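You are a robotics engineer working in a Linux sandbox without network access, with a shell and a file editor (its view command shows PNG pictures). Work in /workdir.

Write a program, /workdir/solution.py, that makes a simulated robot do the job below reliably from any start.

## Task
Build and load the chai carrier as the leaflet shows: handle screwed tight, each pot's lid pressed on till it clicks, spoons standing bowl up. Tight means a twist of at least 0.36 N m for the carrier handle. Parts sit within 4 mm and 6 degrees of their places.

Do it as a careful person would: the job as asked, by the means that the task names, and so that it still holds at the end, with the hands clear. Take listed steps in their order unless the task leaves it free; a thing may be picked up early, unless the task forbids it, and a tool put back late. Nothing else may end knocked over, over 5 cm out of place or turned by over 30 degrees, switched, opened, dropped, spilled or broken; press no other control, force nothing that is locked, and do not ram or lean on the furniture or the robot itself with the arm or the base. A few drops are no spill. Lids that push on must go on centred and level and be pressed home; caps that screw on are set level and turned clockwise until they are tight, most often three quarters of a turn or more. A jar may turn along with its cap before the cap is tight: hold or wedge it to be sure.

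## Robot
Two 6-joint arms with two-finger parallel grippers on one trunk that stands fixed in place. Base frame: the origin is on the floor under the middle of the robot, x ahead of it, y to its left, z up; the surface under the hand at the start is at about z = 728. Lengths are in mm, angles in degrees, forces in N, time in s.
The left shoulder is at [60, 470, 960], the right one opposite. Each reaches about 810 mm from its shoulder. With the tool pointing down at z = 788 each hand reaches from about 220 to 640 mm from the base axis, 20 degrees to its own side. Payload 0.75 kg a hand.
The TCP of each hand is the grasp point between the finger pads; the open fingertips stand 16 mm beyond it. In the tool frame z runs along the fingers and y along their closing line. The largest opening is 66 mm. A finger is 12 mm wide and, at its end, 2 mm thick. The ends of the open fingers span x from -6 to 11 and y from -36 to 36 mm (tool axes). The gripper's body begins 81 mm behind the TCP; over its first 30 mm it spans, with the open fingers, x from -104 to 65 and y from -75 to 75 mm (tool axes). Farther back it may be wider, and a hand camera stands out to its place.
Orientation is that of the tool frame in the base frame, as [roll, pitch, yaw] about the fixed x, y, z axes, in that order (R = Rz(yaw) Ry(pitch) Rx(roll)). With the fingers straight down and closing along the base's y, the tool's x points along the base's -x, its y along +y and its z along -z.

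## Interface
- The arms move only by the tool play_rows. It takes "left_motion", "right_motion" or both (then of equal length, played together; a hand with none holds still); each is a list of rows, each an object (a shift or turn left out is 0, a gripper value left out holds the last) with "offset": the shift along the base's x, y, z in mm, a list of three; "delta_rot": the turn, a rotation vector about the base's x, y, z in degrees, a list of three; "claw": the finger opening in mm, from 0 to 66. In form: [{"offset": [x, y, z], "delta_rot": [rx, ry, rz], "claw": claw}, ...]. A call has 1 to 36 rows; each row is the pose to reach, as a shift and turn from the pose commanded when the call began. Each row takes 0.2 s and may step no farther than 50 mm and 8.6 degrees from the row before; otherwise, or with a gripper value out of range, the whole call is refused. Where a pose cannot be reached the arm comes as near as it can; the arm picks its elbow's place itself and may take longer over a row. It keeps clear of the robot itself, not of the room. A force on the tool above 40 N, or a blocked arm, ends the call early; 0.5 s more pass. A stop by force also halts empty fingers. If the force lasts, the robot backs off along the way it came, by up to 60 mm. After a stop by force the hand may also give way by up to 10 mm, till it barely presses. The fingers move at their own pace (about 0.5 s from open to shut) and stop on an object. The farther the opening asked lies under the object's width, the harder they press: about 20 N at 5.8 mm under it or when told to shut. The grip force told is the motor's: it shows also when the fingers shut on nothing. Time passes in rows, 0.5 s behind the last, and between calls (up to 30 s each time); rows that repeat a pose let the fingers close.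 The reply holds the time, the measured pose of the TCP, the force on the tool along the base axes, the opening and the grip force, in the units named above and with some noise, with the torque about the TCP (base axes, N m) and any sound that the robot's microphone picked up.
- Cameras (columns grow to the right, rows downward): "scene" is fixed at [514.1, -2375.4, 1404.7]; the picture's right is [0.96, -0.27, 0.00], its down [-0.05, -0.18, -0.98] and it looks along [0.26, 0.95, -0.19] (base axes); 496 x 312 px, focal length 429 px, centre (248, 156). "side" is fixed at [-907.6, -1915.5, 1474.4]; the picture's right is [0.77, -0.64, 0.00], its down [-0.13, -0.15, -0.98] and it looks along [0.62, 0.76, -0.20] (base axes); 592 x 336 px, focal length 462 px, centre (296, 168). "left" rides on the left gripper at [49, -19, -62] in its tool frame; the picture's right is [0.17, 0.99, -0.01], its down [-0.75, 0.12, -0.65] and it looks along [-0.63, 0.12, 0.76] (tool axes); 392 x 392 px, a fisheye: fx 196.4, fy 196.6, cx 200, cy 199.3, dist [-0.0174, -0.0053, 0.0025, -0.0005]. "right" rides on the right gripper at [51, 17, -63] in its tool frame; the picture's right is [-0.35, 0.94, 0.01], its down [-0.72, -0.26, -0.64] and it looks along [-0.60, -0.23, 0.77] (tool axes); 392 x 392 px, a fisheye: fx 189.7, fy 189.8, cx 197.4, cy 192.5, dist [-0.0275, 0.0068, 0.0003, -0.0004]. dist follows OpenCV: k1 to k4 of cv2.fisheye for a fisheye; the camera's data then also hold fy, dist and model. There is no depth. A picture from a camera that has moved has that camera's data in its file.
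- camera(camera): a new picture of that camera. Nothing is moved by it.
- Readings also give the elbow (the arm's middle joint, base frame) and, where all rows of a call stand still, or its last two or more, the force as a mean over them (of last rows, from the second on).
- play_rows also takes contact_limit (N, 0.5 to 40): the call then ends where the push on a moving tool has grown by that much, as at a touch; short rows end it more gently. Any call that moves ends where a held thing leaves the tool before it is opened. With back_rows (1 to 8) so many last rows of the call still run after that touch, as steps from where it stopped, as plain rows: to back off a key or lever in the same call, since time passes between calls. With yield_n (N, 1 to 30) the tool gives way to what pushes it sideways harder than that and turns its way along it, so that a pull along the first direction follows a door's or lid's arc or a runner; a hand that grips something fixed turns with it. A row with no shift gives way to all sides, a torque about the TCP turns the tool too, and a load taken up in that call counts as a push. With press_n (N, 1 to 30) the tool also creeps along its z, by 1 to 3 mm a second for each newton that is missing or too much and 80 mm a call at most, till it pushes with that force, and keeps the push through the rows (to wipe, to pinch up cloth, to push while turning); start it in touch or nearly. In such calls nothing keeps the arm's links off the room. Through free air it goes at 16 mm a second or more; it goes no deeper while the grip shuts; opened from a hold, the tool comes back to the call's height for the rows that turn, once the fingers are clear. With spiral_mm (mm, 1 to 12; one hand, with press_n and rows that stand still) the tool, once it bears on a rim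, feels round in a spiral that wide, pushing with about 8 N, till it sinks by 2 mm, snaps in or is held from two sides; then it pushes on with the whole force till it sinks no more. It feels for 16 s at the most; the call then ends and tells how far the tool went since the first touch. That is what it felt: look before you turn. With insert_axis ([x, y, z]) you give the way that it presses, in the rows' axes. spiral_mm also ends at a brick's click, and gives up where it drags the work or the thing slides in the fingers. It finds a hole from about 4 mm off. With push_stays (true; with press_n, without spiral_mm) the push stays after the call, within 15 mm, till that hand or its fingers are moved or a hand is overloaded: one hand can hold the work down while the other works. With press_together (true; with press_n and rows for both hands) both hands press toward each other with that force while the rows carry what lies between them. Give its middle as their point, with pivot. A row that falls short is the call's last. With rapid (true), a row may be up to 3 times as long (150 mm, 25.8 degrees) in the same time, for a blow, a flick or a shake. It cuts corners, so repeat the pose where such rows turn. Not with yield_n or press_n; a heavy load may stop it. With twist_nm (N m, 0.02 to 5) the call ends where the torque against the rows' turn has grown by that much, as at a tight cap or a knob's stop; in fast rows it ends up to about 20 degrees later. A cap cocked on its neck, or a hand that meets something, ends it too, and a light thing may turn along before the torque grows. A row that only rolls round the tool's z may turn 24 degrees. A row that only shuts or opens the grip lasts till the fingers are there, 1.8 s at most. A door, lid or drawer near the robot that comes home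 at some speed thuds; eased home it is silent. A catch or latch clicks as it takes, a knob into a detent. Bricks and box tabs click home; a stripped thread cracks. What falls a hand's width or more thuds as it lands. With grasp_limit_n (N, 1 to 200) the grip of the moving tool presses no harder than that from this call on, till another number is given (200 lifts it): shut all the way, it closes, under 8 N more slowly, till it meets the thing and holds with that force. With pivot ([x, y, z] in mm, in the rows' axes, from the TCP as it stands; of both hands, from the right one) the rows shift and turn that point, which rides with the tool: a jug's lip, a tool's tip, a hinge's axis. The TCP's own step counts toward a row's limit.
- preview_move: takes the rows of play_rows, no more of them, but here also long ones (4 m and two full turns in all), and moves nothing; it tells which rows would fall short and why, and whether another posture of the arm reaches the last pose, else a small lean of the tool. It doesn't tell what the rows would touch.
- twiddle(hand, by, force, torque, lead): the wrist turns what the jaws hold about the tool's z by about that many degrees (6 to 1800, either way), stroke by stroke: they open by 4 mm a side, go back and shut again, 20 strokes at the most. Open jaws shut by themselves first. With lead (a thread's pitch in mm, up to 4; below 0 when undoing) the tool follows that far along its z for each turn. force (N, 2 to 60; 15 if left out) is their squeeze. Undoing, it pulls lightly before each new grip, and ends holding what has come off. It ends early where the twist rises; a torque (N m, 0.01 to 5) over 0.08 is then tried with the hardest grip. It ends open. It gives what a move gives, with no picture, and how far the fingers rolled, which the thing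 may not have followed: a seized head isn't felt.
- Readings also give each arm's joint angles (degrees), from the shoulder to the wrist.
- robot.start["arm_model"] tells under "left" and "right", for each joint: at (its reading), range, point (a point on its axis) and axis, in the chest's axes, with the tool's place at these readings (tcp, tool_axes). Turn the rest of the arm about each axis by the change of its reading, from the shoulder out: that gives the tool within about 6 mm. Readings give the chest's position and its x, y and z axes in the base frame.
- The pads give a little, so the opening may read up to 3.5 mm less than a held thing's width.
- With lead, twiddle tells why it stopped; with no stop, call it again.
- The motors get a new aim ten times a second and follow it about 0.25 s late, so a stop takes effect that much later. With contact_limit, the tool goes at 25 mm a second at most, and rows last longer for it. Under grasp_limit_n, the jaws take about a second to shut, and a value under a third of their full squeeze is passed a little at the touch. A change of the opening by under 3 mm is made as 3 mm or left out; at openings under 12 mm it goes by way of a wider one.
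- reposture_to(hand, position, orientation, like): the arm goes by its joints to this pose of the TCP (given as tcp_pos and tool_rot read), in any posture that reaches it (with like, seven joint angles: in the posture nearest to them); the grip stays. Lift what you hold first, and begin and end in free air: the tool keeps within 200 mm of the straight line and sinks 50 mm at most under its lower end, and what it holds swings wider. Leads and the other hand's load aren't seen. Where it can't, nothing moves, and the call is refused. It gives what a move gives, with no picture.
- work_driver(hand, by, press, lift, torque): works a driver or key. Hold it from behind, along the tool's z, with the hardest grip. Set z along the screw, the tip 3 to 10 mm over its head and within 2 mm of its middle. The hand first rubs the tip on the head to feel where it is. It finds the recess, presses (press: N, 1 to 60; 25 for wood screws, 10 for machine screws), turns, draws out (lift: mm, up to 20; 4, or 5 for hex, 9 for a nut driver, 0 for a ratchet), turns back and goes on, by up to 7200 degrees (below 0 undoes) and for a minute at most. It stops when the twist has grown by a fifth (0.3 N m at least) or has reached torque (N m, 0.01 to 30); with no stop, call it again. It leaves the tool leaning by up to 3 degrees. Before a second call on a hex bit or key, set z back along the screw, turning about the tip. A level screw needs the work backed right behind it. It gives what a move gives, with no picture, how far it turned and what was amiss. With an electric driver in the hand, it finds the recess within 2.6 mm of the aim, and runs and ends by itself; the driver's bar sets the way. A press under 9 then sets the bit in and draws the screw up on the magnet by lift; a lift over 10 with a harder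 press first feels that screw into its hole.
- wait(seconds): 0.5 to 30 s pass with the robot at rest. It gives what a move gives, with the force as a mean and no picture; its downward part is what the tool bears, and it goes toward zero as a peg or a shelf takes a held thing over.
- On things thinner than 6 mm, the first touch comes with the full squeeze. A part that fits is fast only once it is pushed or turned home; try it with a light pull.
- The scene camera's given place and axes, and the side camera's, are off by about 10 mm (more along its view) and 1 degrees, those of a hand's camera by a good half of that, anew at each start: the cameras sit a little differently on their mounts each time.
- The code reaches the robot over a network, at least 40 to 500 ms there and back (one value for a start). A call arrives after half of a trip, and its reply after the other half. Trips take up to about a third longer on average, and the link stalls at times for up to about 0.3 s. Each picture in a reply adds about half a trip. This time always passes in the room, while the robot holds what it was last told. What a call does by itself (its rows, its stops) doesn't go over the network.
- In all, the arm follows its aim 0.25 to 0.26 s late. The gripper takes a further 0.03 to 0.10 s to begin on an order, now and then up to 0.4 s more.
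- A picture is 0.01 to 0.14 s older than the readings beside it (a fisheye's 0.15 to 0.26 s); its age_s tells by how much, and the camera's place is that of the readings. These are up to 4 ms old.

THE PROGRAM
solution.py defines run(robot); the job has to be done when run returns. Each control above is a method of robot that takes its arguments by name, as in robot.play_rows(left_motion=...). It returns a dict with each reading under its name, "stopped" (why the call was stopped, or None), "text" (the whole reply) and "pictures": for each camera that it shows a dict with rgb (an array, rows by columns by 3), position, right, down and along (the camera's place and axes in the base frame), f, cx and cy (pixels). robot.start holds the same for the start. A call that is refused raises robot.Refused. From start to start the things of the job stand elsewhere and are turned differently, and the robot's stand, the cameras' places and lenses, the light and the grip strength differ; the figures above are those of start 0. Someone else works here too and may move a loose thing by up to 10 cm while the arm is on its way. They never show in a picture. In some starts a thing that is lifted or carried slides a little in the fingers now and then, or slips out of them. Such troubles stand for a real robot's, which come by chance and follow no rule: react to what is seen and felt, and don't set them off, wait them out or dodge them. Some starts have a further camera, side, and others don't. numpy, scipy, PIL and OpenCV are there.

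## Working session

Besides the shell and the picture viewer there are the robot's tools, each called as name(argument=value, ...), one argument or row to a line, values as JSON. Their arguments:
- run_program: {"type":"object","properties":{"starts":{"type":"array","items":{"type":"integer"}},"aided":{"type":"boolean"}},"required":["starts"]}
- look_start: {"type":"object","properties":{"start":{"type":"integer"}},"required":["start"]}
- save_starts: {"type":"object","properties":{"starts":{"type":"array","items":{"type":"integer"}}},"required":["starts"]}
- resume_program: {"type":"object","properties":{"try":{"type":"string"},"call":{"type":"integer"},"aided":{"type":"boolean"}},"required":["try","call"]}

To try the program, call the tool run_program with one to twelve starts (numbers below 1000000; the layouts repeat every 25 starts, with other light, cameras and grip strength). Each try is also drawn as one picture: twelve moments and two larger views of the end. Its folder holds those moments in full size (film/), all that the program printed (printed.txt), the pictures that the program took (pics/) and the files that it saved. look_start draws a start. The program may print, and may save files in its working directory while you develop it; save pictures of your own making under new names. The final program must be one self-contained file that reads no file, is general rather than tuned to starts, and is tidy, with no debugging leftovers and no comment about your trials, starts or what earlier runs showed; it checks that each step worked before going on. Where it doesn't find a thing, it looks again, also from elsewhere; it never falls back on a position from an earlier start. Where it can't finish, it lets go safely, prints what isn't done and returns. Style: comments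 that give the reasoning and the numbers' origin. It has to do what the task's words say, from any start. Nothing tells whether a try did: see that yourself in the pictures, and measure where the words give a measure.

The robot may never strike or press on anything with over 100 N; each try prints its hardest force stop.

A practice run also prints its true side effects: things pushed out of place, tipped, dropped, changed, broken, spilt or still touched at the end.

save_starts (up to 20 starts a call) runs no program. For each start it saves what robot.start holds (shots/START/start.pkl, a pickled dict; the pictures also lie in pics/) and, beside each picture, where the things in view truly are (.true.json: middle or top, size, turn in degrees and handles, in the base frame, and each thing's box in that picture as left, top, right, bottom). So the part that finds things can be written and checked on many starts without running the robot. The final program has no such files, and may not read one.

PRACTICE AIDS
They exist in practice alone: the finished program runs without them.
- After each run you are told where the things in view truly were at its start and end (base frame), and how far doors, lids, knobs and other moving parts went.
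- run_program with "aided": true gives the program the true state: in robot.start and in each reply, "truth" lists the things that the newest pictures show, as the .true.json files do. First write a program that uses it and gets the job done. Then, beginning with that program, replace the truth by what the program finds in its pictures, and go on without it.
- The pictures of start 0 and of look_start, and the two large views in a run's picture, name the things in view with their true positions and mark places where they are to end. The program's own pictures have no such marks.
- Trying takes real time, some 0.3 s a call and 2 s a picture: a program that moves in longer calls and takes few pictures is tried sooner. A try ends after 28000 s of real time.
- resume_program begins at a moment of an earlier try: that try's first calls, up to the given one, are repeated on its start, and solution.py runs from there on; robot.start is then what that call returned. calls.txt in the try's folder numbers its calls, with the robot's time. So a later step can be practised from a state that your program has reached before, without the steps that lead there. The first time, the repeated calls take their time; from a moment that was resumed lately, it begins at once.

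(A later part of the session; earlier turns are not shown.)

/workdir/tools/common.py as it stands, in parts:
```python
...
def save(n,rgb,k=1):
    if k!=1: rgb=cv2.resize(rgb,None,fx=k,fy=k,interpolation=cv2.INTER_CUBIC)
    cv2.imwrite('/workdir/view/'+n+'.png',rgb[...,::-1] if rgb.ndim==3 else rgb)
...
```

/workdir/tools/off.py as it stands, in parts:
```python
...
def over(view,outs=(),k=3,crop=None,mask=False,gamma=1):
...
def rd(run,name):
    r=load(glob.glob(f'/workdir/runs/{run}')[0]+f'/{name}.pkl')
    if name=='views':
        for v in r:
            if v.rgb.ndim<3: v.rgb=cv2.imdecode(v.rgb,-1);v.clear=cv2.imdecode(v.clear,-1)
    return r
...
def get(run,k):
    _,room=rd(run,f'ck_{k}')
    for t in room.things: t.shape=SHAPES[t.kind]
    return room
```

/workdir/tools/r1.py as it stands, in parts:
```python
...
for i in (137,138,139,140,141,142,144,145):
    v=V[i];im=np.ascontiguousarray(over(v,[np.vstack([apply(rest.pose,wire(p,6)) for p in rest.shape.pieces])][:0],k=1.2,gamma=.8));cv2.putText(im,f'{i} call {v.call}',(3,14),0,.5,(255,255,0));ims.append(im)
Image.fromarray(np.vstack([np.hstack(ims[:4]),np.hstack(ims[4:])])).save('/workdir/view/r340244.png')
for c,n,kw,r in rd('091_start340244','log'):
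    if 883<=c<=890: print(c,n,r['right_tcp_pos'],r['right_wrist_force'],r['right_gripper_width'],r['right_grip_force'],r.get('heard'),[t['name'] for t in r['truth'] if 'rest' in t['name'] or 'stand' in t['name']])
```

```bash
cd /workdir && sed -n '1,71p' src/60_plan.py; ./p.sh 092_start380034 190 | sed -n '/CHECKPOINT 3/,/CHECKPOINT 4/p' | grep -v -e '] carrier' -e '] twist' -e '] stroke' | head -40; sed -n '/^def lower/,/^def [a-z_]*(/p' src/70_skills.py; sed -n '/^def best_place/,/^def [a-z_]*(/p' src/70_skills.py; sed -n '/    def raised/,/    def travel/p' src/50_room.py
```

```text
# --------------------------------------------------------------------------------------
# Choosing how to hold a thing, so that one grip serves both to take and to place it.
# --------------------------------------------------------------------------------------
class Grips:
    """Tool poses in a thing's axes, each with its cost, the width between the pads, and
    the opening to come with. `ends` are the same grips at the time of placing."""

    def __init__(self, *families):
        self.families, rows = families, []
        for point, azimuths, tilts, short, width, opening, cost, *rolled in families:
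            azimuth, tilt, roll = combos(azimuths, tilts, (0, 180))
            # The pads' middle line lies 2.5 mm off the TCP.
            poses = aimed(point, azimuth, tilt, roll + sum(rolled)) @ shift([-2.5, 0, -short])
            rows.append((poses, cost + (tilt / 50)**2, 0 * tilt + width, 0 * tilt + opening))
        self.poses, self.costs, self.widths, self.openings = map(np.concatenate, zip(*rows))
        self.ends = self


TILTS, FINE_TILTS = np.arange(0, 71, 7), np.arange(0, 43, 2)
GRIPS = {  # where the fingers aim, azimuths, tilts, how far short the TCP stays, width, opening, cost
    "glass": Grips((72 * Z, [0], TILTS, 0, 54, 66, 0), (76 * Z, [0, 5], TILTS[7:], 10, 54, 66, 1.5)),
    "pot": Grips((60 * Z, [0], TILTS, 2, 49.5, 66, 0)),
    "lid": Grips((24.5 * Z, [0], TILTS, 6.5, 16, 34, 0)),
    "sleeve": Grips((26 * Z, [0], TILTS, 3, 22, 40, 0.15), (28 * Z, [0], (37, 39, 41), 7, 22, 40, 0)),
    # A spoon is held by its stem: its rounded bowl would swivel between the pads. Steep
    # fingers have to pass the bowl's flat faces; slanting ones reach under it from any side.
    "spoon": Grips((77 * Z, [0], np.arange(0, 71, 2.5), 10, 6, 22, 0),
                   (67 * Z, np.arange(15, 180, 15), TILTS[6:], 10, 6, 22, 0.3),
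                   (67 * Z, [90], np.arange(42, 127, 7), 14, 6, 22, 1)),
    # The handle by its stem where it balances, by its bar from above, or, as it lies, across its bar.
    "handle": Grips(*[(z * Z, [90], np.arange(35, 127, 7), 10, 8, 26, cost)
                      for z, cost in ((62, 1), (74, 0.1), (82, 0), (88, 0.1))],
                    (70 * Z, [70, 110], np.arange(42, 127, 14), 11.5, 8, 20, 0.8),
                    (92 * Z, [60, 68, 112, 120], np.arange(56, 99, 7), 11.5, 8, 20, 1.2),
                    (105 * Z, [90], np.arange(76, 127, 14), 10, 8, 26, 1),
                    (BAR_HEIGHT * Z, [0], TILTS[:4], 4, 18.5, 40, 0),
                    *[([x, 0, BAR_HEIGHT], np.arange(48, 133, 7), [76, 90], 9, 17, 31, 1, 90) for x in (24, -24)]),
    # The plate is held by a web between two holes near its middle; farther out it twists free.
    "plate": Grips(([50, 0, -1.5], [0, 180], FINE_TILTS, 6, 28, 50, 1.5),
                   ([0, 40, -1.5], [270], FINE_TILTS, 6, 48, 66, 0), ([0, 40, -1.5], [90], FINE_TILTS, 6, 48, 66, 1)),
    "rest": Grips(*[(at, [90, 270], np.arange(0, 50, 4), 9, 12, 26, abs(at[1]) / 100)
                    for at in box((89, -89), (45, 24, -24, -45), [10])]),
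}
# A glass at the limit of the reach is taken with as much of the tips as gets past its middle.
TIP_GRIPS = Grips(*[(78 * Z, np.arange(0, 10, 2), np.arange(50, 75, 4), short, 54, 66, short)
                    for short in range(10, 26, 2)])
# A part that has toppled may also be taken by its middle, to be turned round as it lies.
TOPPLED_GRIPS = {kind: Grips(*GRIPS[kind].families, (z * Z, [0], np.arange(63, 141, 7), short, width, opening, 0))
                 for kind, z, short, width, opening in (("glass", 48, 2, 50.5, 66), ("pot", 38, 2, 49.5, 66),
                                                        ("sleeve", 17, 10, 22, 40))}
# A spoon lies so low that only the fingers' lower corners get past its stem, by 2.3 mm.
TOPPLED_GRIPS["spoon"] = Grips(*[(z * Z, [90], (90 - slant, 90 + slant), 13.7 + slant / 10, 6, 20, slant / 30)
                                 for z in (60, 76) for slant in range(0, 36, 7)])
CAMERA_AT = [50, 0, -62]  # in the tool's axes, about the same for both hands
# A camera that looks straight along a pot cannot tell its lean.
GRIPS["pot"].costs += 1.5 * (norm(apply(GRIPS["pot"].poses, [CAMERA_AT])[:, 0, :2]) < 33)
# It does not see a spoon's tip that lies behind the fingers, whose ends are 28 degrees in from it.
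_sight = unit(origin(inv(GRIPS["spoon"].poses)) - CAMERA_AT)
GRIPS["spoon"].costs += 5 * (_sight[:, 0] < -np.sin(np.radians(22)))
# In a grip of under 31 N the plate sags about the closing line, till the fingers jam in its
# holes at a tilt of about 44 degrees. The nearer the grip is to that tilt, the better.
FIRM_GRIP = 31
SAGGING_GRIPS, _sagged = [Grips(([50, 0, -1.5], [180], tilts, 5, 28, 50, 2),
                                ([0, 40, -1.5], [270], tilts, 5, 48, 66, 0))
                          for tilts in (FINE_TILTS, 44 + 0 * FINE_TILTS)]
SAGGING_GRIPS.ends = _sagged
SAGGING_GRIPS.costs += (lean(SAGGING_GRIPS.poses) - lean(_sagged.poses)) / 20
for _grips in (GRIPS["plate"], _sagged):  # a camera that skims the plate tells poorly how it hangs
    _grips.costs += (50 / np.maximum(apply(_grips.poses, [CAMERA_AT])[:, 0, 2], 20))**2
# Once it is on the base, the plate is only pulled or held still, so any web will do.
WEB_GRIPS = Grips(*[([x, 0, -1.5], [0, 180], TILTS[:8], 6, 28, 50, 0) for x in (50, 128, -50, -128)],
[288/99] CHECKPOINT 3 clock 562.6 MB 396
[291/99] PLAN handle right False 11.84 2.82 0.0 [ 0. 10. 71.3] [ 237.4 -388.6 728.8]
[293/100] seen handle 1.52 [ 0.2 0.2 2. 0.4 1.6 -0.5]
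[297/100] at [-1.5 0.7 -0.1 -0.2 -0.2 0. ]
[298/100] width 9.0 [-1.7 -0.2 -0.2 0.1 -0.3 0.4]
[300/101] hold handle 0.83 116 [-0.2 -0.1 -0.7 -1.5 -0.8 0.3] 9.0
[303/102] hold handle 0.86 115 [-0. -0. -0.7 -1.3 0.5 0. ] 9.0
Trouble with the handle screwed on tight: the right arm cannot reach [ 307. -395. 733.].
[304/102] TROUBLE Trouble at screw_on_handle>insert>fetch>put_down>lower>move
[305/102] !!MOVED stirring spoon [324.0, -319.0, 783.0] [317.0, -379.0, 721.0] 90 hands [841, 219]
[307/103] hold handle 0.77 115 [-0.1 -0.2 -0.1 -0.9 0.1 0.1] 9.0
[309/103] put [ 0.3 -0.2 -0.5]
[312/104] seen handle 1.52 [-0.2 0.4 -1. -1.5 -1.2 -0. ]
[323/108] looked again [('spoon', ([ 351.9, -284.3, 781.7]), 53)]
[324/108] PLAN handle right True 3.9 26.83 63.0 [ 0. 10. 84.3] [363.5 10.3 763.2]
[326/109] seen handle 1.55 [ 2.2 -0.5 -1.1 -0. -2.1 0.5]
[329/109] at [-0.7 0.3 -1.4 -0.1 -0.2 0. ]
[330/109] width 9.0 [-1.7 -0.1 -0.9 0. -0.3 0. ]
[332/110] hold handle 0.91 106 [-0.7 -0.1 -0.2 0.8 -0.1 -0.3] 9.0
[336/111] hold handle 0.93 107 [-0. 0.3 -0.5 -0.1 0.1 0. ] 9.0
[341/111] over [ 0.2 -0.8 1.5]
[342/111] enter 1.0 [ 0.6 0.6 -5.8] [-6.6 -5.5 2.5]
[344/112] hold handle 0.93 107 [ 0. -0. -0. 0.1 -0.1 0.4] 9.0
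[344/112] ON STUD True [-0.5 0.4 -0.6]
[344/112] down True [ 0.3 0.2 -0.6] [(([0., 0.]), 47.0, 0)]
[347/113] INSPECT handle 1.85 1.88 0.89 [ 0.7 0.6 -1. ] 0.32 [(([0., 0.]), 47.0, 0)]
[348/113] PLAN plate right True 1.2 14.0 14.0 [131.9 -0. 3.7] [362.8 9.5 758.3]
[350/114] seen plate 1.71 [-0.3 0.5 -0.3 -0. -0. 0.1]
[355/114] at [ 1. 1.1 -0.6 -0.1 0.3 -0.1]
[356/114] width 27.1 [ 0.7 1.1 -0.3 -0.1 0.4 -0. ]
[360/115] bar 1.55 [-0. 1. 44.3] 35.14 [([368.0, 9.0, 834.0], -145.0, 0)]
[533/115] CHECKPOINT 4 clock 923.5 MB 778
def lower(arm, goal, beyond=3.0):
    """Go down till what is held rests, a little at a time so that nothing is forced. Gives
    how far above the goal the hand has stopped."""
    height = (origin(arm.pose) - origin(goal))[2]
    for aim in np.linspace(height, -beyond, int(abs(height) / 15) + 2)[1:]:
        arm.move(shift(aim * Z) @ goal, step=5)
        height = (origin(arm.pose) - origin(goal))[2]
        if height > aim + 6:
            break
    return height


def centre(arm, goal):
def best_place(room, arm, targets, obstacles=None):
    """Which of the targets suits the way that the thing is held."""
    hold = copy.copy(GRIPS[arm.held.kind])
    hold.poses, hold.widths = inv(arm.in_hand)[None], np.array([arm.width])
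    hold.openings = np.minimum(hold.widths + 12, WIDE_OPEN)
    costs = rate(room, arm, arm.held, hold, targets, room.obstacles() if obstacles is None else obstacles)[:, 0]
    if costs.min(initial=np.inf) == np.inf:
        raise Trouble(f"the {arm.held.name} cannot be placed as it is held")
    return targets[costs.argmin()]


def skirt_bar(room, arm, over):
    def raised(self, arm, q, rise):
        """The way straight up from a posture, drawn in toward the shoulder where it must be."""
        pose = arm.true_pose(q)
        for back in (0, 0.3, 0.6, 1.0) if rise else ():
            path = arm.straight(shift(rise * (Z - back * heading(arm.outward(origin(pose))))) @ pose, q, 20)
            if path is not None:
                return path
        return []

    def route(self, arm, goal):
        """Motor angles that lead to a posture without touching anything, or None."""
        pieces = finger_pieces(arm.width) + hand_pieces(arm)
        if arm.held:
            pieces += [apply(arm.in_hand, piece) for piece in arm.held.shape.pieces]
        ends, other = arm.true_pose(np.array([arm.q, goal])), self.body_of(arm.partner)
        other[:, 3] += max(clearance(ends, pieces, other).min() - 12, 0)  # a wide berth, if the ends allow
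        obstacles = np.vstack([self.obstacles(), other])
        end_gaps = clearance(ends, pieces, obstacles, self.floor)
        if end_gaps[1] < -3:
            return None
        # Should these sag on a long way, their far edges drop by up to 80 and 40 mm.
        far = arm.held and np.abs(goal - arm.q).max() > 25
        wanted_rise = {"plate": 160, "rest": 100}.get(arm.held.kind, 0) if far else 0

        def lack(path):
            """How much of its safe distance a path lacks at the worst; 1 is a touch."""
            path = np.array(path)
            poses = arm.true_pose(np.vstack([path, (path[1:] + path[:-1]) / 2]))
            if np.abs(np.diff(path, axis=0)).max(initial=0) > 31 or self.spills(arm, poses):
                return np.inf
            # 22 mm allows for sag and cut corners; near the ends, what they leave will do.
            away = cdist(origin(poses), origin(ends))
            need = np.minimum(22, (np.minimum(end_gaps - 2, 10) + 0.12 * np.maximum(away - 40, 0)).min(1))
            # Away from the ends, stay over the glasses too: one may have been moved.
            aside = cdist(origin(poses)[:, :2], origin(ends)[:, :2]).min(1)
            floor = np.maximum(self.floor, self.table + 80 * (aside > 80))
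            return max(0, ((need - clearance(poses, pieces, obstacles, floor)) / np.maximum(need, 5)).max())

        def exits(q, steps):
            """The best way out to each height."""
            legs = [[q] + leg for step in steps
                    for leg in [arm.straight(shift(step) @ arm.true_pose(q), q, 12)] if leg]
            legs = [leg for leg in legs if lack(leg) < 0.6] or [[q]]
            return [min((leg + self.raised(arm, leg[-1], rise) for leg in legs), key=lack) for rise in RISES]

        # A detour leads in a wider arc round the shoulder, or by the arm's parking place.
        direct = self.sweep(arm, arm.q, goal)
        middle = arm.true_pose(direct[len(direct) // 2])
        wide, ok = arm.solve(shift(np.outer((70, 130), Z) + 70 * heading(arm.outward(origin(middle)))) @ middle)
        best = (0.6, None)
        for steps, *via in ([SIDESTEPS[:1]], [SIDESTEPS], *[[SIDESTEPS, q] for q in (self.home(arm), *wide[ok])]):
            if not via:
                lasts = exits(goal, steps)
                pairs = [(first, last[::-1], min(up, down)) for up, first in zip(RISES, exits(arm.q, steps))
                         for down, last in zip(RISES, lasts)]
            for path, last, rise in sorted(pairs, key=lambda pair: len(pair[0] + pair[1])):
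                for q in via + last[:1]:
                    path = path + self.sweep(arm, path[-1], q)
                path = path + last[1:]
                best = min(best, (max(lack(path), (wanted_rise - rise) / 300), path[1:]), key=lambda pair: pair[0])
                if best[0] < 0.1:
                    return best[1]
        note('tight route', best[0])  #DEV
        return best[1]

    def spills(self, arm, poses):
        return arm.held and arm.held.kind in KEPT_LEVEL and \
            lean(poses @ arm.in_hand).max() > lean(arm.pose @ arm.in_hand) + 12

    def sweep(self, arm, start, goal):
        """Evenly from one posture to another, with what is held kept level if it has to be."""
        count = int(np.max(np.abs(goal - start) / [3.5, 3.5, 4.5, 7, 6, 7])) + 1
        path = np.linspace(start, goal, count + 1)[1:]
        if arm.held and arm.held.kind in KEPT_LEVEL and not arm.held.toppled:
            ups = np.linspace(*axis_of(arm.true_pose(np.array([start, goal])) @ arm.in_hand), count + 1)[1:]
            for q, up in zip(path, unit(ups)):
                wrist = arm.true_pose(q) @ shift(-HAND * Z)
                righting = np.degrees(np.cross(axis_of(wrist @ arm.in_hand), up)) @ wrist[:3, :3]
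                upright, ok = arm.solve(wrist @ twist(np.r_[0, 0, 0, righting]) @ shift(HAND * Z))
                if ok:
                    q[:] = upright
        return list(path)

    def travel(self, arm, goal):
```

```bash
cd /workdir/tools && cat > k1.py <<'E'
from off import *
from PIL import Image
run='092_start380034'
V=rd(run,'views')
for c,n,kw,r in rd(run,'log'):
    if 298<=c<=308: print(c,n,r['right_tcp_pos'],r['right_tool_rot'],r['right_wrist_force'],r['right_gripper_width'],r.get('heard'),[(t['name'][-6:],t['centre'],t['yaw'],t['tilt']) for t in r['truth'] if 'handle' in t['name'] or 'stirr' in t['name']])
ims=[]
for v in [v for v in V if 290<=v.call<=312][-4:]+rd('092_start340244','views')[111:115]:
    im=np.ascontiguousarray(over(v,k=1.1,gamma=.8));cv2.putText(im,f'call {v.call}',(3,14),0,.5,(255,255,0));ims.append(im)
Image.fromarray(np.vstack([np.hstack(ims[:4]),np.hstack(ims[4:])])).save('/workdir/view/k092.png')
E
python3 k1.py
```

```text
298 play_rows [316.0, -441.2, 736.0] [179.3, 0.5, 151.7] [2.0, -0.1, 2.6] 9.0 None [(' spoon', [324.0, -320.0, 783.0], 131.0, 0), ('handle', [315.0, -440.0, 729.0], -117.0, 91)]
299 play_rows [317.7, -441.9, 768.7] [179.0, 1.0, 151.9] [8.1, 2.9, -12.0] 9.0 None [(' spoon', [324.0, -320.0, 783.0], 131.0, 0), ('handle', [316.0, -441.0, 762.0], -117.0, 92)]Traceback (most recent call last):
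  File "/workdir/tools/k1.py", line 6, in <module>
    if 298<=c<=308: print(c,n,r['right_tcp_pos'],r['right_tool_rot'],r['right_wrist_force'],r['right_gripper_width'],r.get('heard'),[(t['name'][-6:],t['centre'],t['yaw'],t['tilt']) for t in r['truth'] if 'handle' in t['name'] or 'stirr' in t['name']])
                              ~^^^^^^^^^^^^^^^^^
KeyError: 'right_tcp_pos'
```

View /workdir/view/k092.png

```text
The path /workdir/view/k092.png does not exist. Please provide a valid path.
```

```bash
cd /workdir && ls && wc -l src/* && cat build.sh && cat tools/k1.py && cat tools/off.py
```

```text
build.sh
exp
final_085.py
final_088.py
p.sh
pics
q.sh
runs
shots
solution.py
src
src_bak_052
src_bak_060
src_bak_080
src_bak_083
src_bak_085
src_bak_089
start0
t.sh
tools
view
   142 src/10_geometry.py
   223 src/20_arm.py
   240 src/30_view.py
   187 src/35_shapes.py
   156 src/40_calib.py
   228 src/45_find.py
   237 src/50_room.py
   188 src/55_survey.py
   200 src/60_plan.py
   485 src/70_skills.py
   551 src/80_job.py
    78 src/90_run.py
    89 src/dev.py
  3004 total
#!/bin/bash
# build.sh exp/file.py -> dev build ; build.sh -> final build
cd /workdir
if [ -n "$1" ]; then cat src/[0-9]*.py src/dev.py "$@" > solution.py; else cat src/[0-9]*.py | grep -v '#DEV' > solution.py; fi
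python3 -c "exec(open('solution.py').read())"
from off import *
from PIL import Image
run='092_start380034'
V=rd(run,'views')
for c,n,kw,r in rd(run,'log'):
    if 298<=c<=308: print(c,n,r['right_tcp_pos'],r['right_tool_rot'],r['right_wrist_force'],r['right_gripper_width'],r.get('heard'),[(t['name'][-6:],t['centre'],t['yaw'],t['tilt']) for t in r['truth'] if 'handle' in t['name'] or 'stirr' in t['name']])
ims=[]
for v in [v for v in V if 290<=v.call<=312][-4:]+rd('092_start340244','views')[111:115]:
    im=np.ascontiguousarray(over(v,k=1.1,gamma=.8));cv2.putText(im,f'call {v.call}',(3,14),0,.5,(255,255,0));ims.append(im)
Image.fromarray(np.vstack([np.hstack(ims[:4]),np.hstack(ims[4:])])).save('/workdir/view/k092.png')
import glob,sys,types,time,os
from common import *
np.set_printoptions(precision=2,suppress=True,linewidth=220)
for f in sorted(glob.glob('/workdir/src/[0-9]*.py')): exec(compile(open(f).read(),f,'exec'))
class FakeRobot:
    def __init__(s,d): s.start=d
def over(view,outs=(),k=3,crop=None,mask=False,gamma=1):
    im=np.uint8((np.asarray(view.rgb)/255.)**gamma*255)
    if mask is not False:
        m=view.clear if mask is True else mask
        im=im.copy();im[(cv2.dilate(m,np.ones((3,3)))-m)>0]=(0,0,255)
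    im=cv2.resize(im,None,fx=k,fy=k,interpolation=cv2.INTER_CUBIC)
    for o,col in zip(outs,[(0,255,0),(255,0,255),(0,255,255),(255,255,0)]*20):
        for u in view.project(np.asarray(o)[:,:3]): cv2.circle(im,tuple(np.int32(((u+.5)*k-.5)*8)),8,col,-1,cv2.LINE_AA,3)
    if crop is not None:
        c=np.int32(view.project(np.asarray(crop[0],float))*k);h=int(crop[1]*k);im=np.pad(im,((h,h),(h,h),(0,0)));c=np.clip(c,0,392*k).astype(int);im=im[c[1]:c[1]+2*h,c[0]:c[0]+2*h]
    return im[::-1,::-1]
exec(compile(open('/workdir/src/dev.py').read(),'/workdir/src/dev.py','exec'))
np.set_printoptions(precision=2,suppress=True,linewidth=220)
def rd(run,name):
    r=load(glob.glob(f'/workdir/runs/{run}')[0]+f'/{name}.pkl')
    if name=='views':
        for v in r:
            if v.rgb.ndim<3: v.rgb=cv2.imdecode(v.rgb,-1);v.clear=cv2.imdecode(v.clear,-1)
    return r
def pin(view,at,half,n=400,outs=(),gamma=1,up=Z):
    "virtual pinhole picture looking at a point, +-half mm wide there"
    at=np.asarray(at,float);d=unit(at-view.eye);r=unit(np.cross(d,up));dn=np.cross(d,r)
    u,v=np.meshgrid(*[np.linspace(-half,half,n)]*2)
    px=view.project(at+u[...,None]*r+v[...,None]*dn)
    im=cv2.remap(view.rgb,np.float32(px),None,cv2.INTER_CUBIC);im=np.uint8((im/255.)**gamma*255)
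    for o,col in zip(outs,[(0,255,0),(255,0,255),(0,255,255),(255,255,0)]*20):
        P=np.asarray(o)[:,:3]-view.eye;P=P/(P@d)[:,None]*norm(at-view.eye)
        for a,b in zip(P@r,P@dn): cv2.circle(im,(int((a/half+1)/2*(n-1)*8),int((b/half+1)/2*(n-1)*8)),8,col,-1,cv2.LINE_AA,3)
    return im
def wire(piece,n=8):
    h=ConvexHull(piece);E=set()
    for s,nb,eq in zip(h.simplices,h.neighbors,h.equations):
        for k in range(3):
            if eq[:3]@h.equations[nb[k]][:3]<.999: E.add(tuple(sorted(np.delete(s,k))))
    return np.vstack([np.linspace(piece[a],piece[b],n) for a,b in E])
def surveys(pat='0[01][923]_start*'):
    return sorted([d.split('/')[-2] for d in glob.glob(f'/workdir/runs/{pat}/ck_sur.pkl')],key=lambda d:int(d.split('start')[1]))
def sur(d):
    V=rd(d,'views');_,(room,plate,G)=rd(d,'ck_sur');DEV['truth']=V[-1].truth;return V,room,plate,G
def get(run,k):
    _,room=rd(run,f'ck_{k}')
    for t in room.things: t.shape=SHAPES[t.kind]
    return room
```

```bash
cd /workdir && cat src/60_plan.py
```

```text
# --------------------------------------------------------------------------------------
# Choosing how to hold a thing, so that one grip serves both to take and to place it.
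# --------------------------------------------------------------------------------------
class Grips:
    """Tool poses in a thing's axes, each with its cost, the width between the pads, and
    the opening to come with. `ends` are the same grips at the time of placing."""

    def __init__(self, *families):
        self.families, rows = families, []
        for point, azimuths, tilts, short, width, opening, cost, *rolled in families:
            azimuth, tilt, roll = combos(azimuths, tilts, (0, 180))
            # The pads' middle line lies 2.5 mm off the TCP.
            poses = aimed(point, azimuth, tilt, roll + sum(rolled)) @ shift([-2.5, 0, -short])
            rows.append((poses, cost + (tilt / 50)**2, 0 * tilt + width, 0 * tilt + opening))
        self.poses, self.costs, self.widths, self.openings = map(np.concatenate, zip(*rows))
        self.ends = self


TILTS, FINE_TILTS = np.arange(0, 71, 7), np.arange(0, 43, 2)
GRIPS = {  # where the fingers aim, azimuths, tilts, how far short the TCP stays, width, opening, cost
    "glass": Grips((72 * Z, [0], TILTS, 0, 54, 66, 0), (76 * Z, [0, 5], TILTS[7:], 10, 54, 66, 1.5)),
    "pot": Grips((60 * Z, [0], TILTS, 2, 49.5, 66, 0)),
    "lid": Grips((24.5 * Z, [0], TILTS, 6.5, 16, 34, 0)),
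    "sleeve": Grips((26 * Z, [0], TILTS, 3, 22, 40, 0.15), (28 * Z, [0], (37, 39, 41), 7, 22, 40, 0)),
    # A spoon is held by its stem: its rounded bowl would swivel between the pads. Steep
    # fingers have to pass the bowl's flat faces; slanting ones reach under it from any side.
    "spoon": Grips((77 * Z, [0], np.arange(0, 71, 2.5), 10, 6, 22, 0),
                   (67 * Z, np.arange(15, 180, 15), TILTS[6:], 10, 6, 22, 0.3),
                   (67 * Z, [90], np.arange(42, 127, 7), 14, 6, 22, 1)),
    # The handle by its stem where it balances, by its bar from above, or, as it lies, across its bar.
    "handle": Grips(*[(z * Z, [90], np.arange(35, 127, 7), 10, 8, 26, cost)
                      for z, cost in ((62, 1), (74, 0.1), (82, 0), (88, 0.1))],
                    (70 * Z, [70, 110], np.arange(42, 127, 14), 11.5, 8, 20, 0.8),
                    (92 * Z, [60, 68, 112, 120], np.arange(56, 99, 7), 11.5, 8, 20, 1.2),
                    (105 * Z, [90], np.arange(76, 127, 14), 10, 8, 26, 1),
                    (BAR_HEIGHT * Z, [0], TILTS[:4], 4, 18.5, 40, 0),
                    *[([x, 0, BAR_HEIGHT], np.arange(48, 133, 7), [76, 90], 9, 17, 31, 1, 90) for x in (24, -24)]),
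    # The plate is held by a web between two holes near its middle; farther out it twists free.
    "plate": Grips(([50, 0, -1.5], [0, 180], FINE_TILTS, 6, 28, 50, 1.5),
                   ([0, 40, -1.5], [270], FINE_TILTS, 6, 48, 66, 0), ([0, 40, -1.5], [90], FINE_TILTS, 6, 48, 66, 1)),
    "rest": Grips(*[(at, [90, 270], np.arange(0, 50, 4), 9, 12, 26, abs(at[1]) / 100)
                    for at in box((89, -89), (45, 24, -24, -45), [10])]),
}
# A glass at the limit of the reach is taken with as much of the tips as gets past its middle.
TIP_GRIPS = Grips(*[(78 * Z, np.arange(0, 10, 2), np.arange(50, 75, 4), short, 54, 66, short)
                    for short in range(10, 26, 2)])
# A part that has toppled may also be taken by its middle, to be turned round as it lies.
TOPPLED_GRIPS = {kind: Grips(*GRIPS[kind].families, (z * Z, [0], np.arange(63, 141, 7), short, width, opening, 0))
                 for kind, z, short, width, opening in (("glass", 48, 2, 50.5, 66), ("pot", 38, 2, 49.5, 66),
                                                        ("sleeve", 17, 10, 22, 40))}
# A spoon lies so low that only the fingers' lower corners get past its stem, by 2.3 mm.
TOPPLED_GRIPS["spoon"] = Grips(*[(z * Z, [90], (90 - slant, 90 + slant), 13.7 + slant / 10, 6, 20, slant / 30)
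                                 for z in (60, 76) for slant in range(0, 36, 7)])
CAMERA_AT = [50, 0, -62]  # in the tool's axes, about the same for both hands
# A camera that looks straight along a pot cannot tell its lean.
GRIPS["pot"].costs += 1.5 * (norm(apply(GRIPS["pot"].poses, [CAMERA_AT])[:, 0, :2]) < 33)
# It does not see a spoon's tip that lies behind the fingers, whose ends are 28 degrees in from it.
_sight = unit(origin(inv(GRIPS["spoon"].poses)) - CAMERA_AT)
GRIPS["spoon"].costs += 5 * (_sight[:, 0] < -np.sin(np.radians(22)))
# In a grip of under 31 N the plate sags about the closing line, till the fingers jam in its
# holes at a tilt of about 44 degrees. The nearer the grip is to that tilt, the better.
FIRM_GRIP = 31
SAGGING_GRIPS, _sagged = [Grips(([50, 0, -1.5], [180], tilts, 5, 28, 50, 2),
                                ([0, 40, -1.5], [270], tilts, 5, 48, 66, 0))
                          for tilts in (FINE_TILTS, 44 + 0 * FINE_TILTS)]
SAGGING_GRIPS.ends = _sagged
SAGGING_GRIPS.costs += (lean(SAGGING_GRIPS.poses) - lean(_sagged.poses)) / 20
for _grips in (GRIPS["plate"], _sagged):  # a camera that skims the plate tells poorly how it hangs
    _grips.costs += (50 / np.maximum(apply(_grips.poses, [CAMERA_AT])[:, 0, 2], 20))**2
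# Once it is on the base, the plate is only pulled or held still, so any web will do.
WEB_GRIPS = Grips(*[([x, 0, -1.5], [0, 180], TILTS[:8], 6, 28, 50, 0) for x in (50, 128, -50, -128)],
                  *[([0, y, -1.5], [90, 270], TILTS[:8], 6, 48, 66, 0) for y in (40, -40)],
                  *[(at, [0, 180], TILTS[:8], 6, 8.5, 30, 1.5) for at in box((50, 128, -50, -128), (70, -70), [-1.5])],
                  *[(at, [90, 270], TILTS[:8], 6, 8.5, 30, 2) for at in box((158, -158), (40, -40), [-1.5])])
# In the carrier, only a spoon's bowl stands out over the glasses. Edge on, it is narrower.
BOWL_GRIPS = Grips(*[(z * Z, azimuths, TILTS, short, 7, opening, cost) for z, short, cost in ((104, 9, 0), (109, 12, 2))
                     for azimuths, opening in ((np.r_[0:360:10], 34), (np.r_[-30:31:10, 150:211:10], 24))])
# The turns about its own z under which a thing is the same to take, and the same once placed.
ANY_TURN, HALF_TURN = turn(2, np.arange(0, 360, 10)), turn(2, np.array([0, 180]))
ROUND = ("glass", "pot", "lid", "sleeve")
BACK = 48.0  # the hand comes and goes along its fingers from this far off
# How far a thing is lifted to come free, or lowered to go home: the depth of its seat and more.
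STROKE = {"glass": 52, "pot": 52, "lid": 25, "sleeve": 66, "spoon": 48, "handle": 30, "plate": 36, "rest": 30}


def rate(room, arm, thing, grips, places, obstacles):
    """The cost of every grip (last axis) on a thing at each of several poses; infinite
    where the hand cannot get there, or cannot come and go freely."""
    if len(places) > 1 and len(places) * len(grips.poses) > 8000:  # in halves, to spare memory
        return np.vstack([rate(room, arm, thing, grips, half, obstacles) for half in np.array_split(places, 2)])
    stroke = STROKE[thing.kind] * (grips is not BOWL_GRIPS)
    reserve = min(room.reserve, 0) if arm.held is thing else room.reserve
    poses = places[:, None] @ grips.poses
    stops = np.array([poses, poses @ shift(-BACK / 2 * Z), poses @ shift(-BACK * Z),
                      *[shift(stroke * part * Z) @ poses for part in (1 / 3, 2 / 3, 1)]])
    q, far = backward(arm.shoulder, stops)
    # Room to the limits for later corrections, roughly in millimetres at the fingers.
    spare = np.minimum(q - arm.zeros - JOINT_LOW, JOINT_HIGH + arm.zeros - q) * [4, 4, 2, 0.6, 0.6, 0.6]
    spare[..., 1] *= np.clip((q[..., 2] - 11) / 45, 0, 1)  # with a straighter elbow, the shoulder turns more for each
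    spare = np.minimum(spare.min(-1), WRIST_REACH - far).min(0)
    body = hand_pieces(arm)
    ok = (spare > max(reserve, 0)) & (np.abs(q - q[0]).max((0, -1)) < 35)
    ok &= clearance(grips.poses, body, thing.shape.spheres) > reserve
    gap = np.full(ok.shape, reserve - 2.0)
    gap[ok] = clearance(stops[:, ok].reshape(-1, 4, 4), body, obstacles, room.table).reshape(len(stops), -1).min(0) - 4
    floor = room.table - 30 * (thing.kind == "rest")  # on its low bars, the tips are meant to come that near
    for opening in np.unique(grips.openings):
        some = (gap > reserve - 2) & (grips.openings == opening)
        closing = zip(finger_pieces(opening), finger_pieces(grips.widths[grips.openings == opening].min()))
        fingers = clearance(stops[:, some].reshape(-1, 4, 4), list(map(np.vstack, closing)), obstacles, floor)
        gap[some] = np.minimum(gap[some], fingers.reshape(len(stops), -1).min(0))
    cost = 1.5 * np.exp(-gap / 5) + np.exp(-np.abs(spare) / 8) + (q[0, ..., 3] / 110)**2 + (q[0, ..., 5] / 300)**2
    cost += 0.7 * np.exp(-np.abs(WRIST_REACH - far[0]) / 20)  # a stretched arm is less steady
    if thing.kind == "rest":  # it comes down some millimetres off, and has to be taken again from there
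        around = clearance(places, thing.shape.pieces, obstacles)[:, None]
        cost += 4 * np.exp(-around / 8) + 3 * np.exp(-gap / 8)
    if thing.kind == "handle":  # the plate has to show under its foot, and the picture ends 59 degrees out
        sight = unit(origin(inv(grips.poses @ arm.mount) @ shift(-25 * Z)))
        cost += np.clip((np.degrees(np.arccos(sight[:, 2])) - 59) / 8, 0, 1.5)
        socket = apply(inv(grips.poses), ring(9 * Z, 13, 12)[:, :3]).reshape(-1, 3)  # nor may the fingers hide that
        hidden = behind(map(faces_of, finger_pieces(9, FINGER_SEEN)), socket, origin(arm.mount), 0)
        cost += hidden.reshape(-1, 12).mean(1)**3
    for count, pose in enumerate(room.failed):  # what has gone wrong is tried another way, ever more keenly
        unlike = norm(origin(poses) - origin(pose)) / 60 + norm(norm(poses[..., :3, :3] - pose[:3, :3])) / 0.6
        cost += (1 + count / 2) * np.exp(-unlike)
    return np.where(gap > reserve - 2, cost, np.inf)


def free_spots(room, thing, obstacles, least_gap=10, way=0):
    """Poses in which a thing can be put down for a while, as usual (way 0) or on its side (1).
    Only the ground between the parts as first seen is known to be bare table."""
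    if thing.stands_in_hole:  # it is just turned where it stands
        return thing.pose @ ANY_TURN[1:18:2]
    if thing.kind == "spoon" and not way:
        holes = room.one("block").pose @ shift(BLOCK_HOLES)
        return np.vstack([hole @ ANY_TURN[:18] for hole in holes
                          if not any(norm(origin(spoon.pose) - origin(hole)) < 10 for spoon in room.all("spoon"))])
    pose, _, period = RESTS[thing.kind][-way]
    pose = shift(-apply(pose, thing.shape.middle) * [1, 1, 0]) @ pose
    axes = shift(room.centre) @ turn(2, bearing(axis_of(room.one("base").pose, 0)))
    x, y, yaw = combos(range(-400, 480, 16), range(-96, 330, 16), np.arange(0, period or 1, period / 12 or 1))
    poses = axes @ shift(np.c_[x, y, 0 * x]) @ turn(2, yaw) @ pose
    beyond = (apply(poses, thing.shape.corners)[..., :2] @ room.ground[:, :2].T).max(1) + room.ground[:, 2]
    gap = np.minimum(clearance(poses, thing.shape.pieces, obstacles), 20 - beyond.max(1))
    spacing = np.clip(np.sqrt(np.sum(gap > least_gap)), 8, 40) * (2 if period == 360 else 1)  # a few hundred at most
    found = []
    while gap.max() > least_gap:
        best = gap.argmax()
        found.append(poses[best])
        gap[(yaw == yaw[best]) & (np.hypot(x - x[best], y - y[best]) < spacing)] = 0
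    if thing.kind == "sleeve" and not way:  # small enough to stand between the holes of the ring plate
        found += list(room.one("plate").pose @ shift(box([0], (29, -29), [0])))
    return np.reshape(found, (-1, 4, 4))


class Plan:
    """The cheapest way for one of the arms to take a thing to one of the targets. Where no
    single grip serves well, it leads to a spot where another grip or arm can take over.
    `later` are the obstacles at the time of placing, if they differ from those now."""
    EXTRA_MOVE = 2.5

    def __init__(self, room, thing, targets, arms=None, later=None, relay=False, grips=None):
        arms, grips = arms or room.arms, grips or (TOPPLED_GRIPS if thing.toppled else GRIPS)[thing.kind]
        alike = ANY_TURN if thing.kind in ROUND else HALF_TURN
        if thing.seat is not None or thing.kind == "rest":  # these are not to be turned end for end unasked
            alike = alike[:1]
        now = room.obstacles([thing])

        def costs(places, grips=grips, obstacles=now):  # by place, then by arm and grip
            rates = [rate(room, arm, thing, grips, places.reshape(-1, 4, 4), obstacles) + grips.costs / 2
                     for arm in arms]
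            return np.hstack(rates).reshape(*places.shape[:-2], -1)

        taking = costs(thing.pose @ alike)
        self.thing, self.arm, self.cost, self.final = thing, arms[0], np.inf, True
        self.can_take, self.by_tips = taking.min() < np.inf, grips is TIP_GRIPS
        if not (self.can_take and len(targets)):
            return
        placing = costs(targets, grips.ends, now if later is None else later)
        self.cost = (taking.min(0) + placing.min(0)).min()
        if relay and self.cost > 2 * self.EXTRA_MOVE:
            spots = np.vstack([free_spots(room, thing, now, way=way) for way in range(1 + thing.toppled)])
            spots = spots[:, None] @ alike[::2 if thing.kind in ROUND else 1]
            if len(spots):
                passing = np.array([costs(spot) for spot in spots])
                best = passing.min(1)
                onward = (best + placing.min(0)).min(1) + self.EXTRA_MOVE
                onward = np.minimum(onward, ((best[:, None] + best).min(2) + onward).min(1) + self.EXTRA_MOVE)
                total = (best + taking.min(0)).min(1) + onward
                if total.min() < self.cost:
                    self.cost, self.final = total.min(), False
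                    targets, placing = spots[total.argmin()], passing[total.argmin()]
        choice = (taking.min(0) + placing.min(0)).argmin()
        side, i = divmod(choice, len(grips.poses))
        turned = alike[taking[:, choice].argmin()]
        self.grip, self.target = turned @ grips.poses[i], targets[placing[:, choice].argmin()] @ inv(turned)
        self.end_grip = turned @ grips.ends.poses[i]
        self.arm, self.width, self.opening = arms[side], grips.widths[i], grips.openings[i]
```

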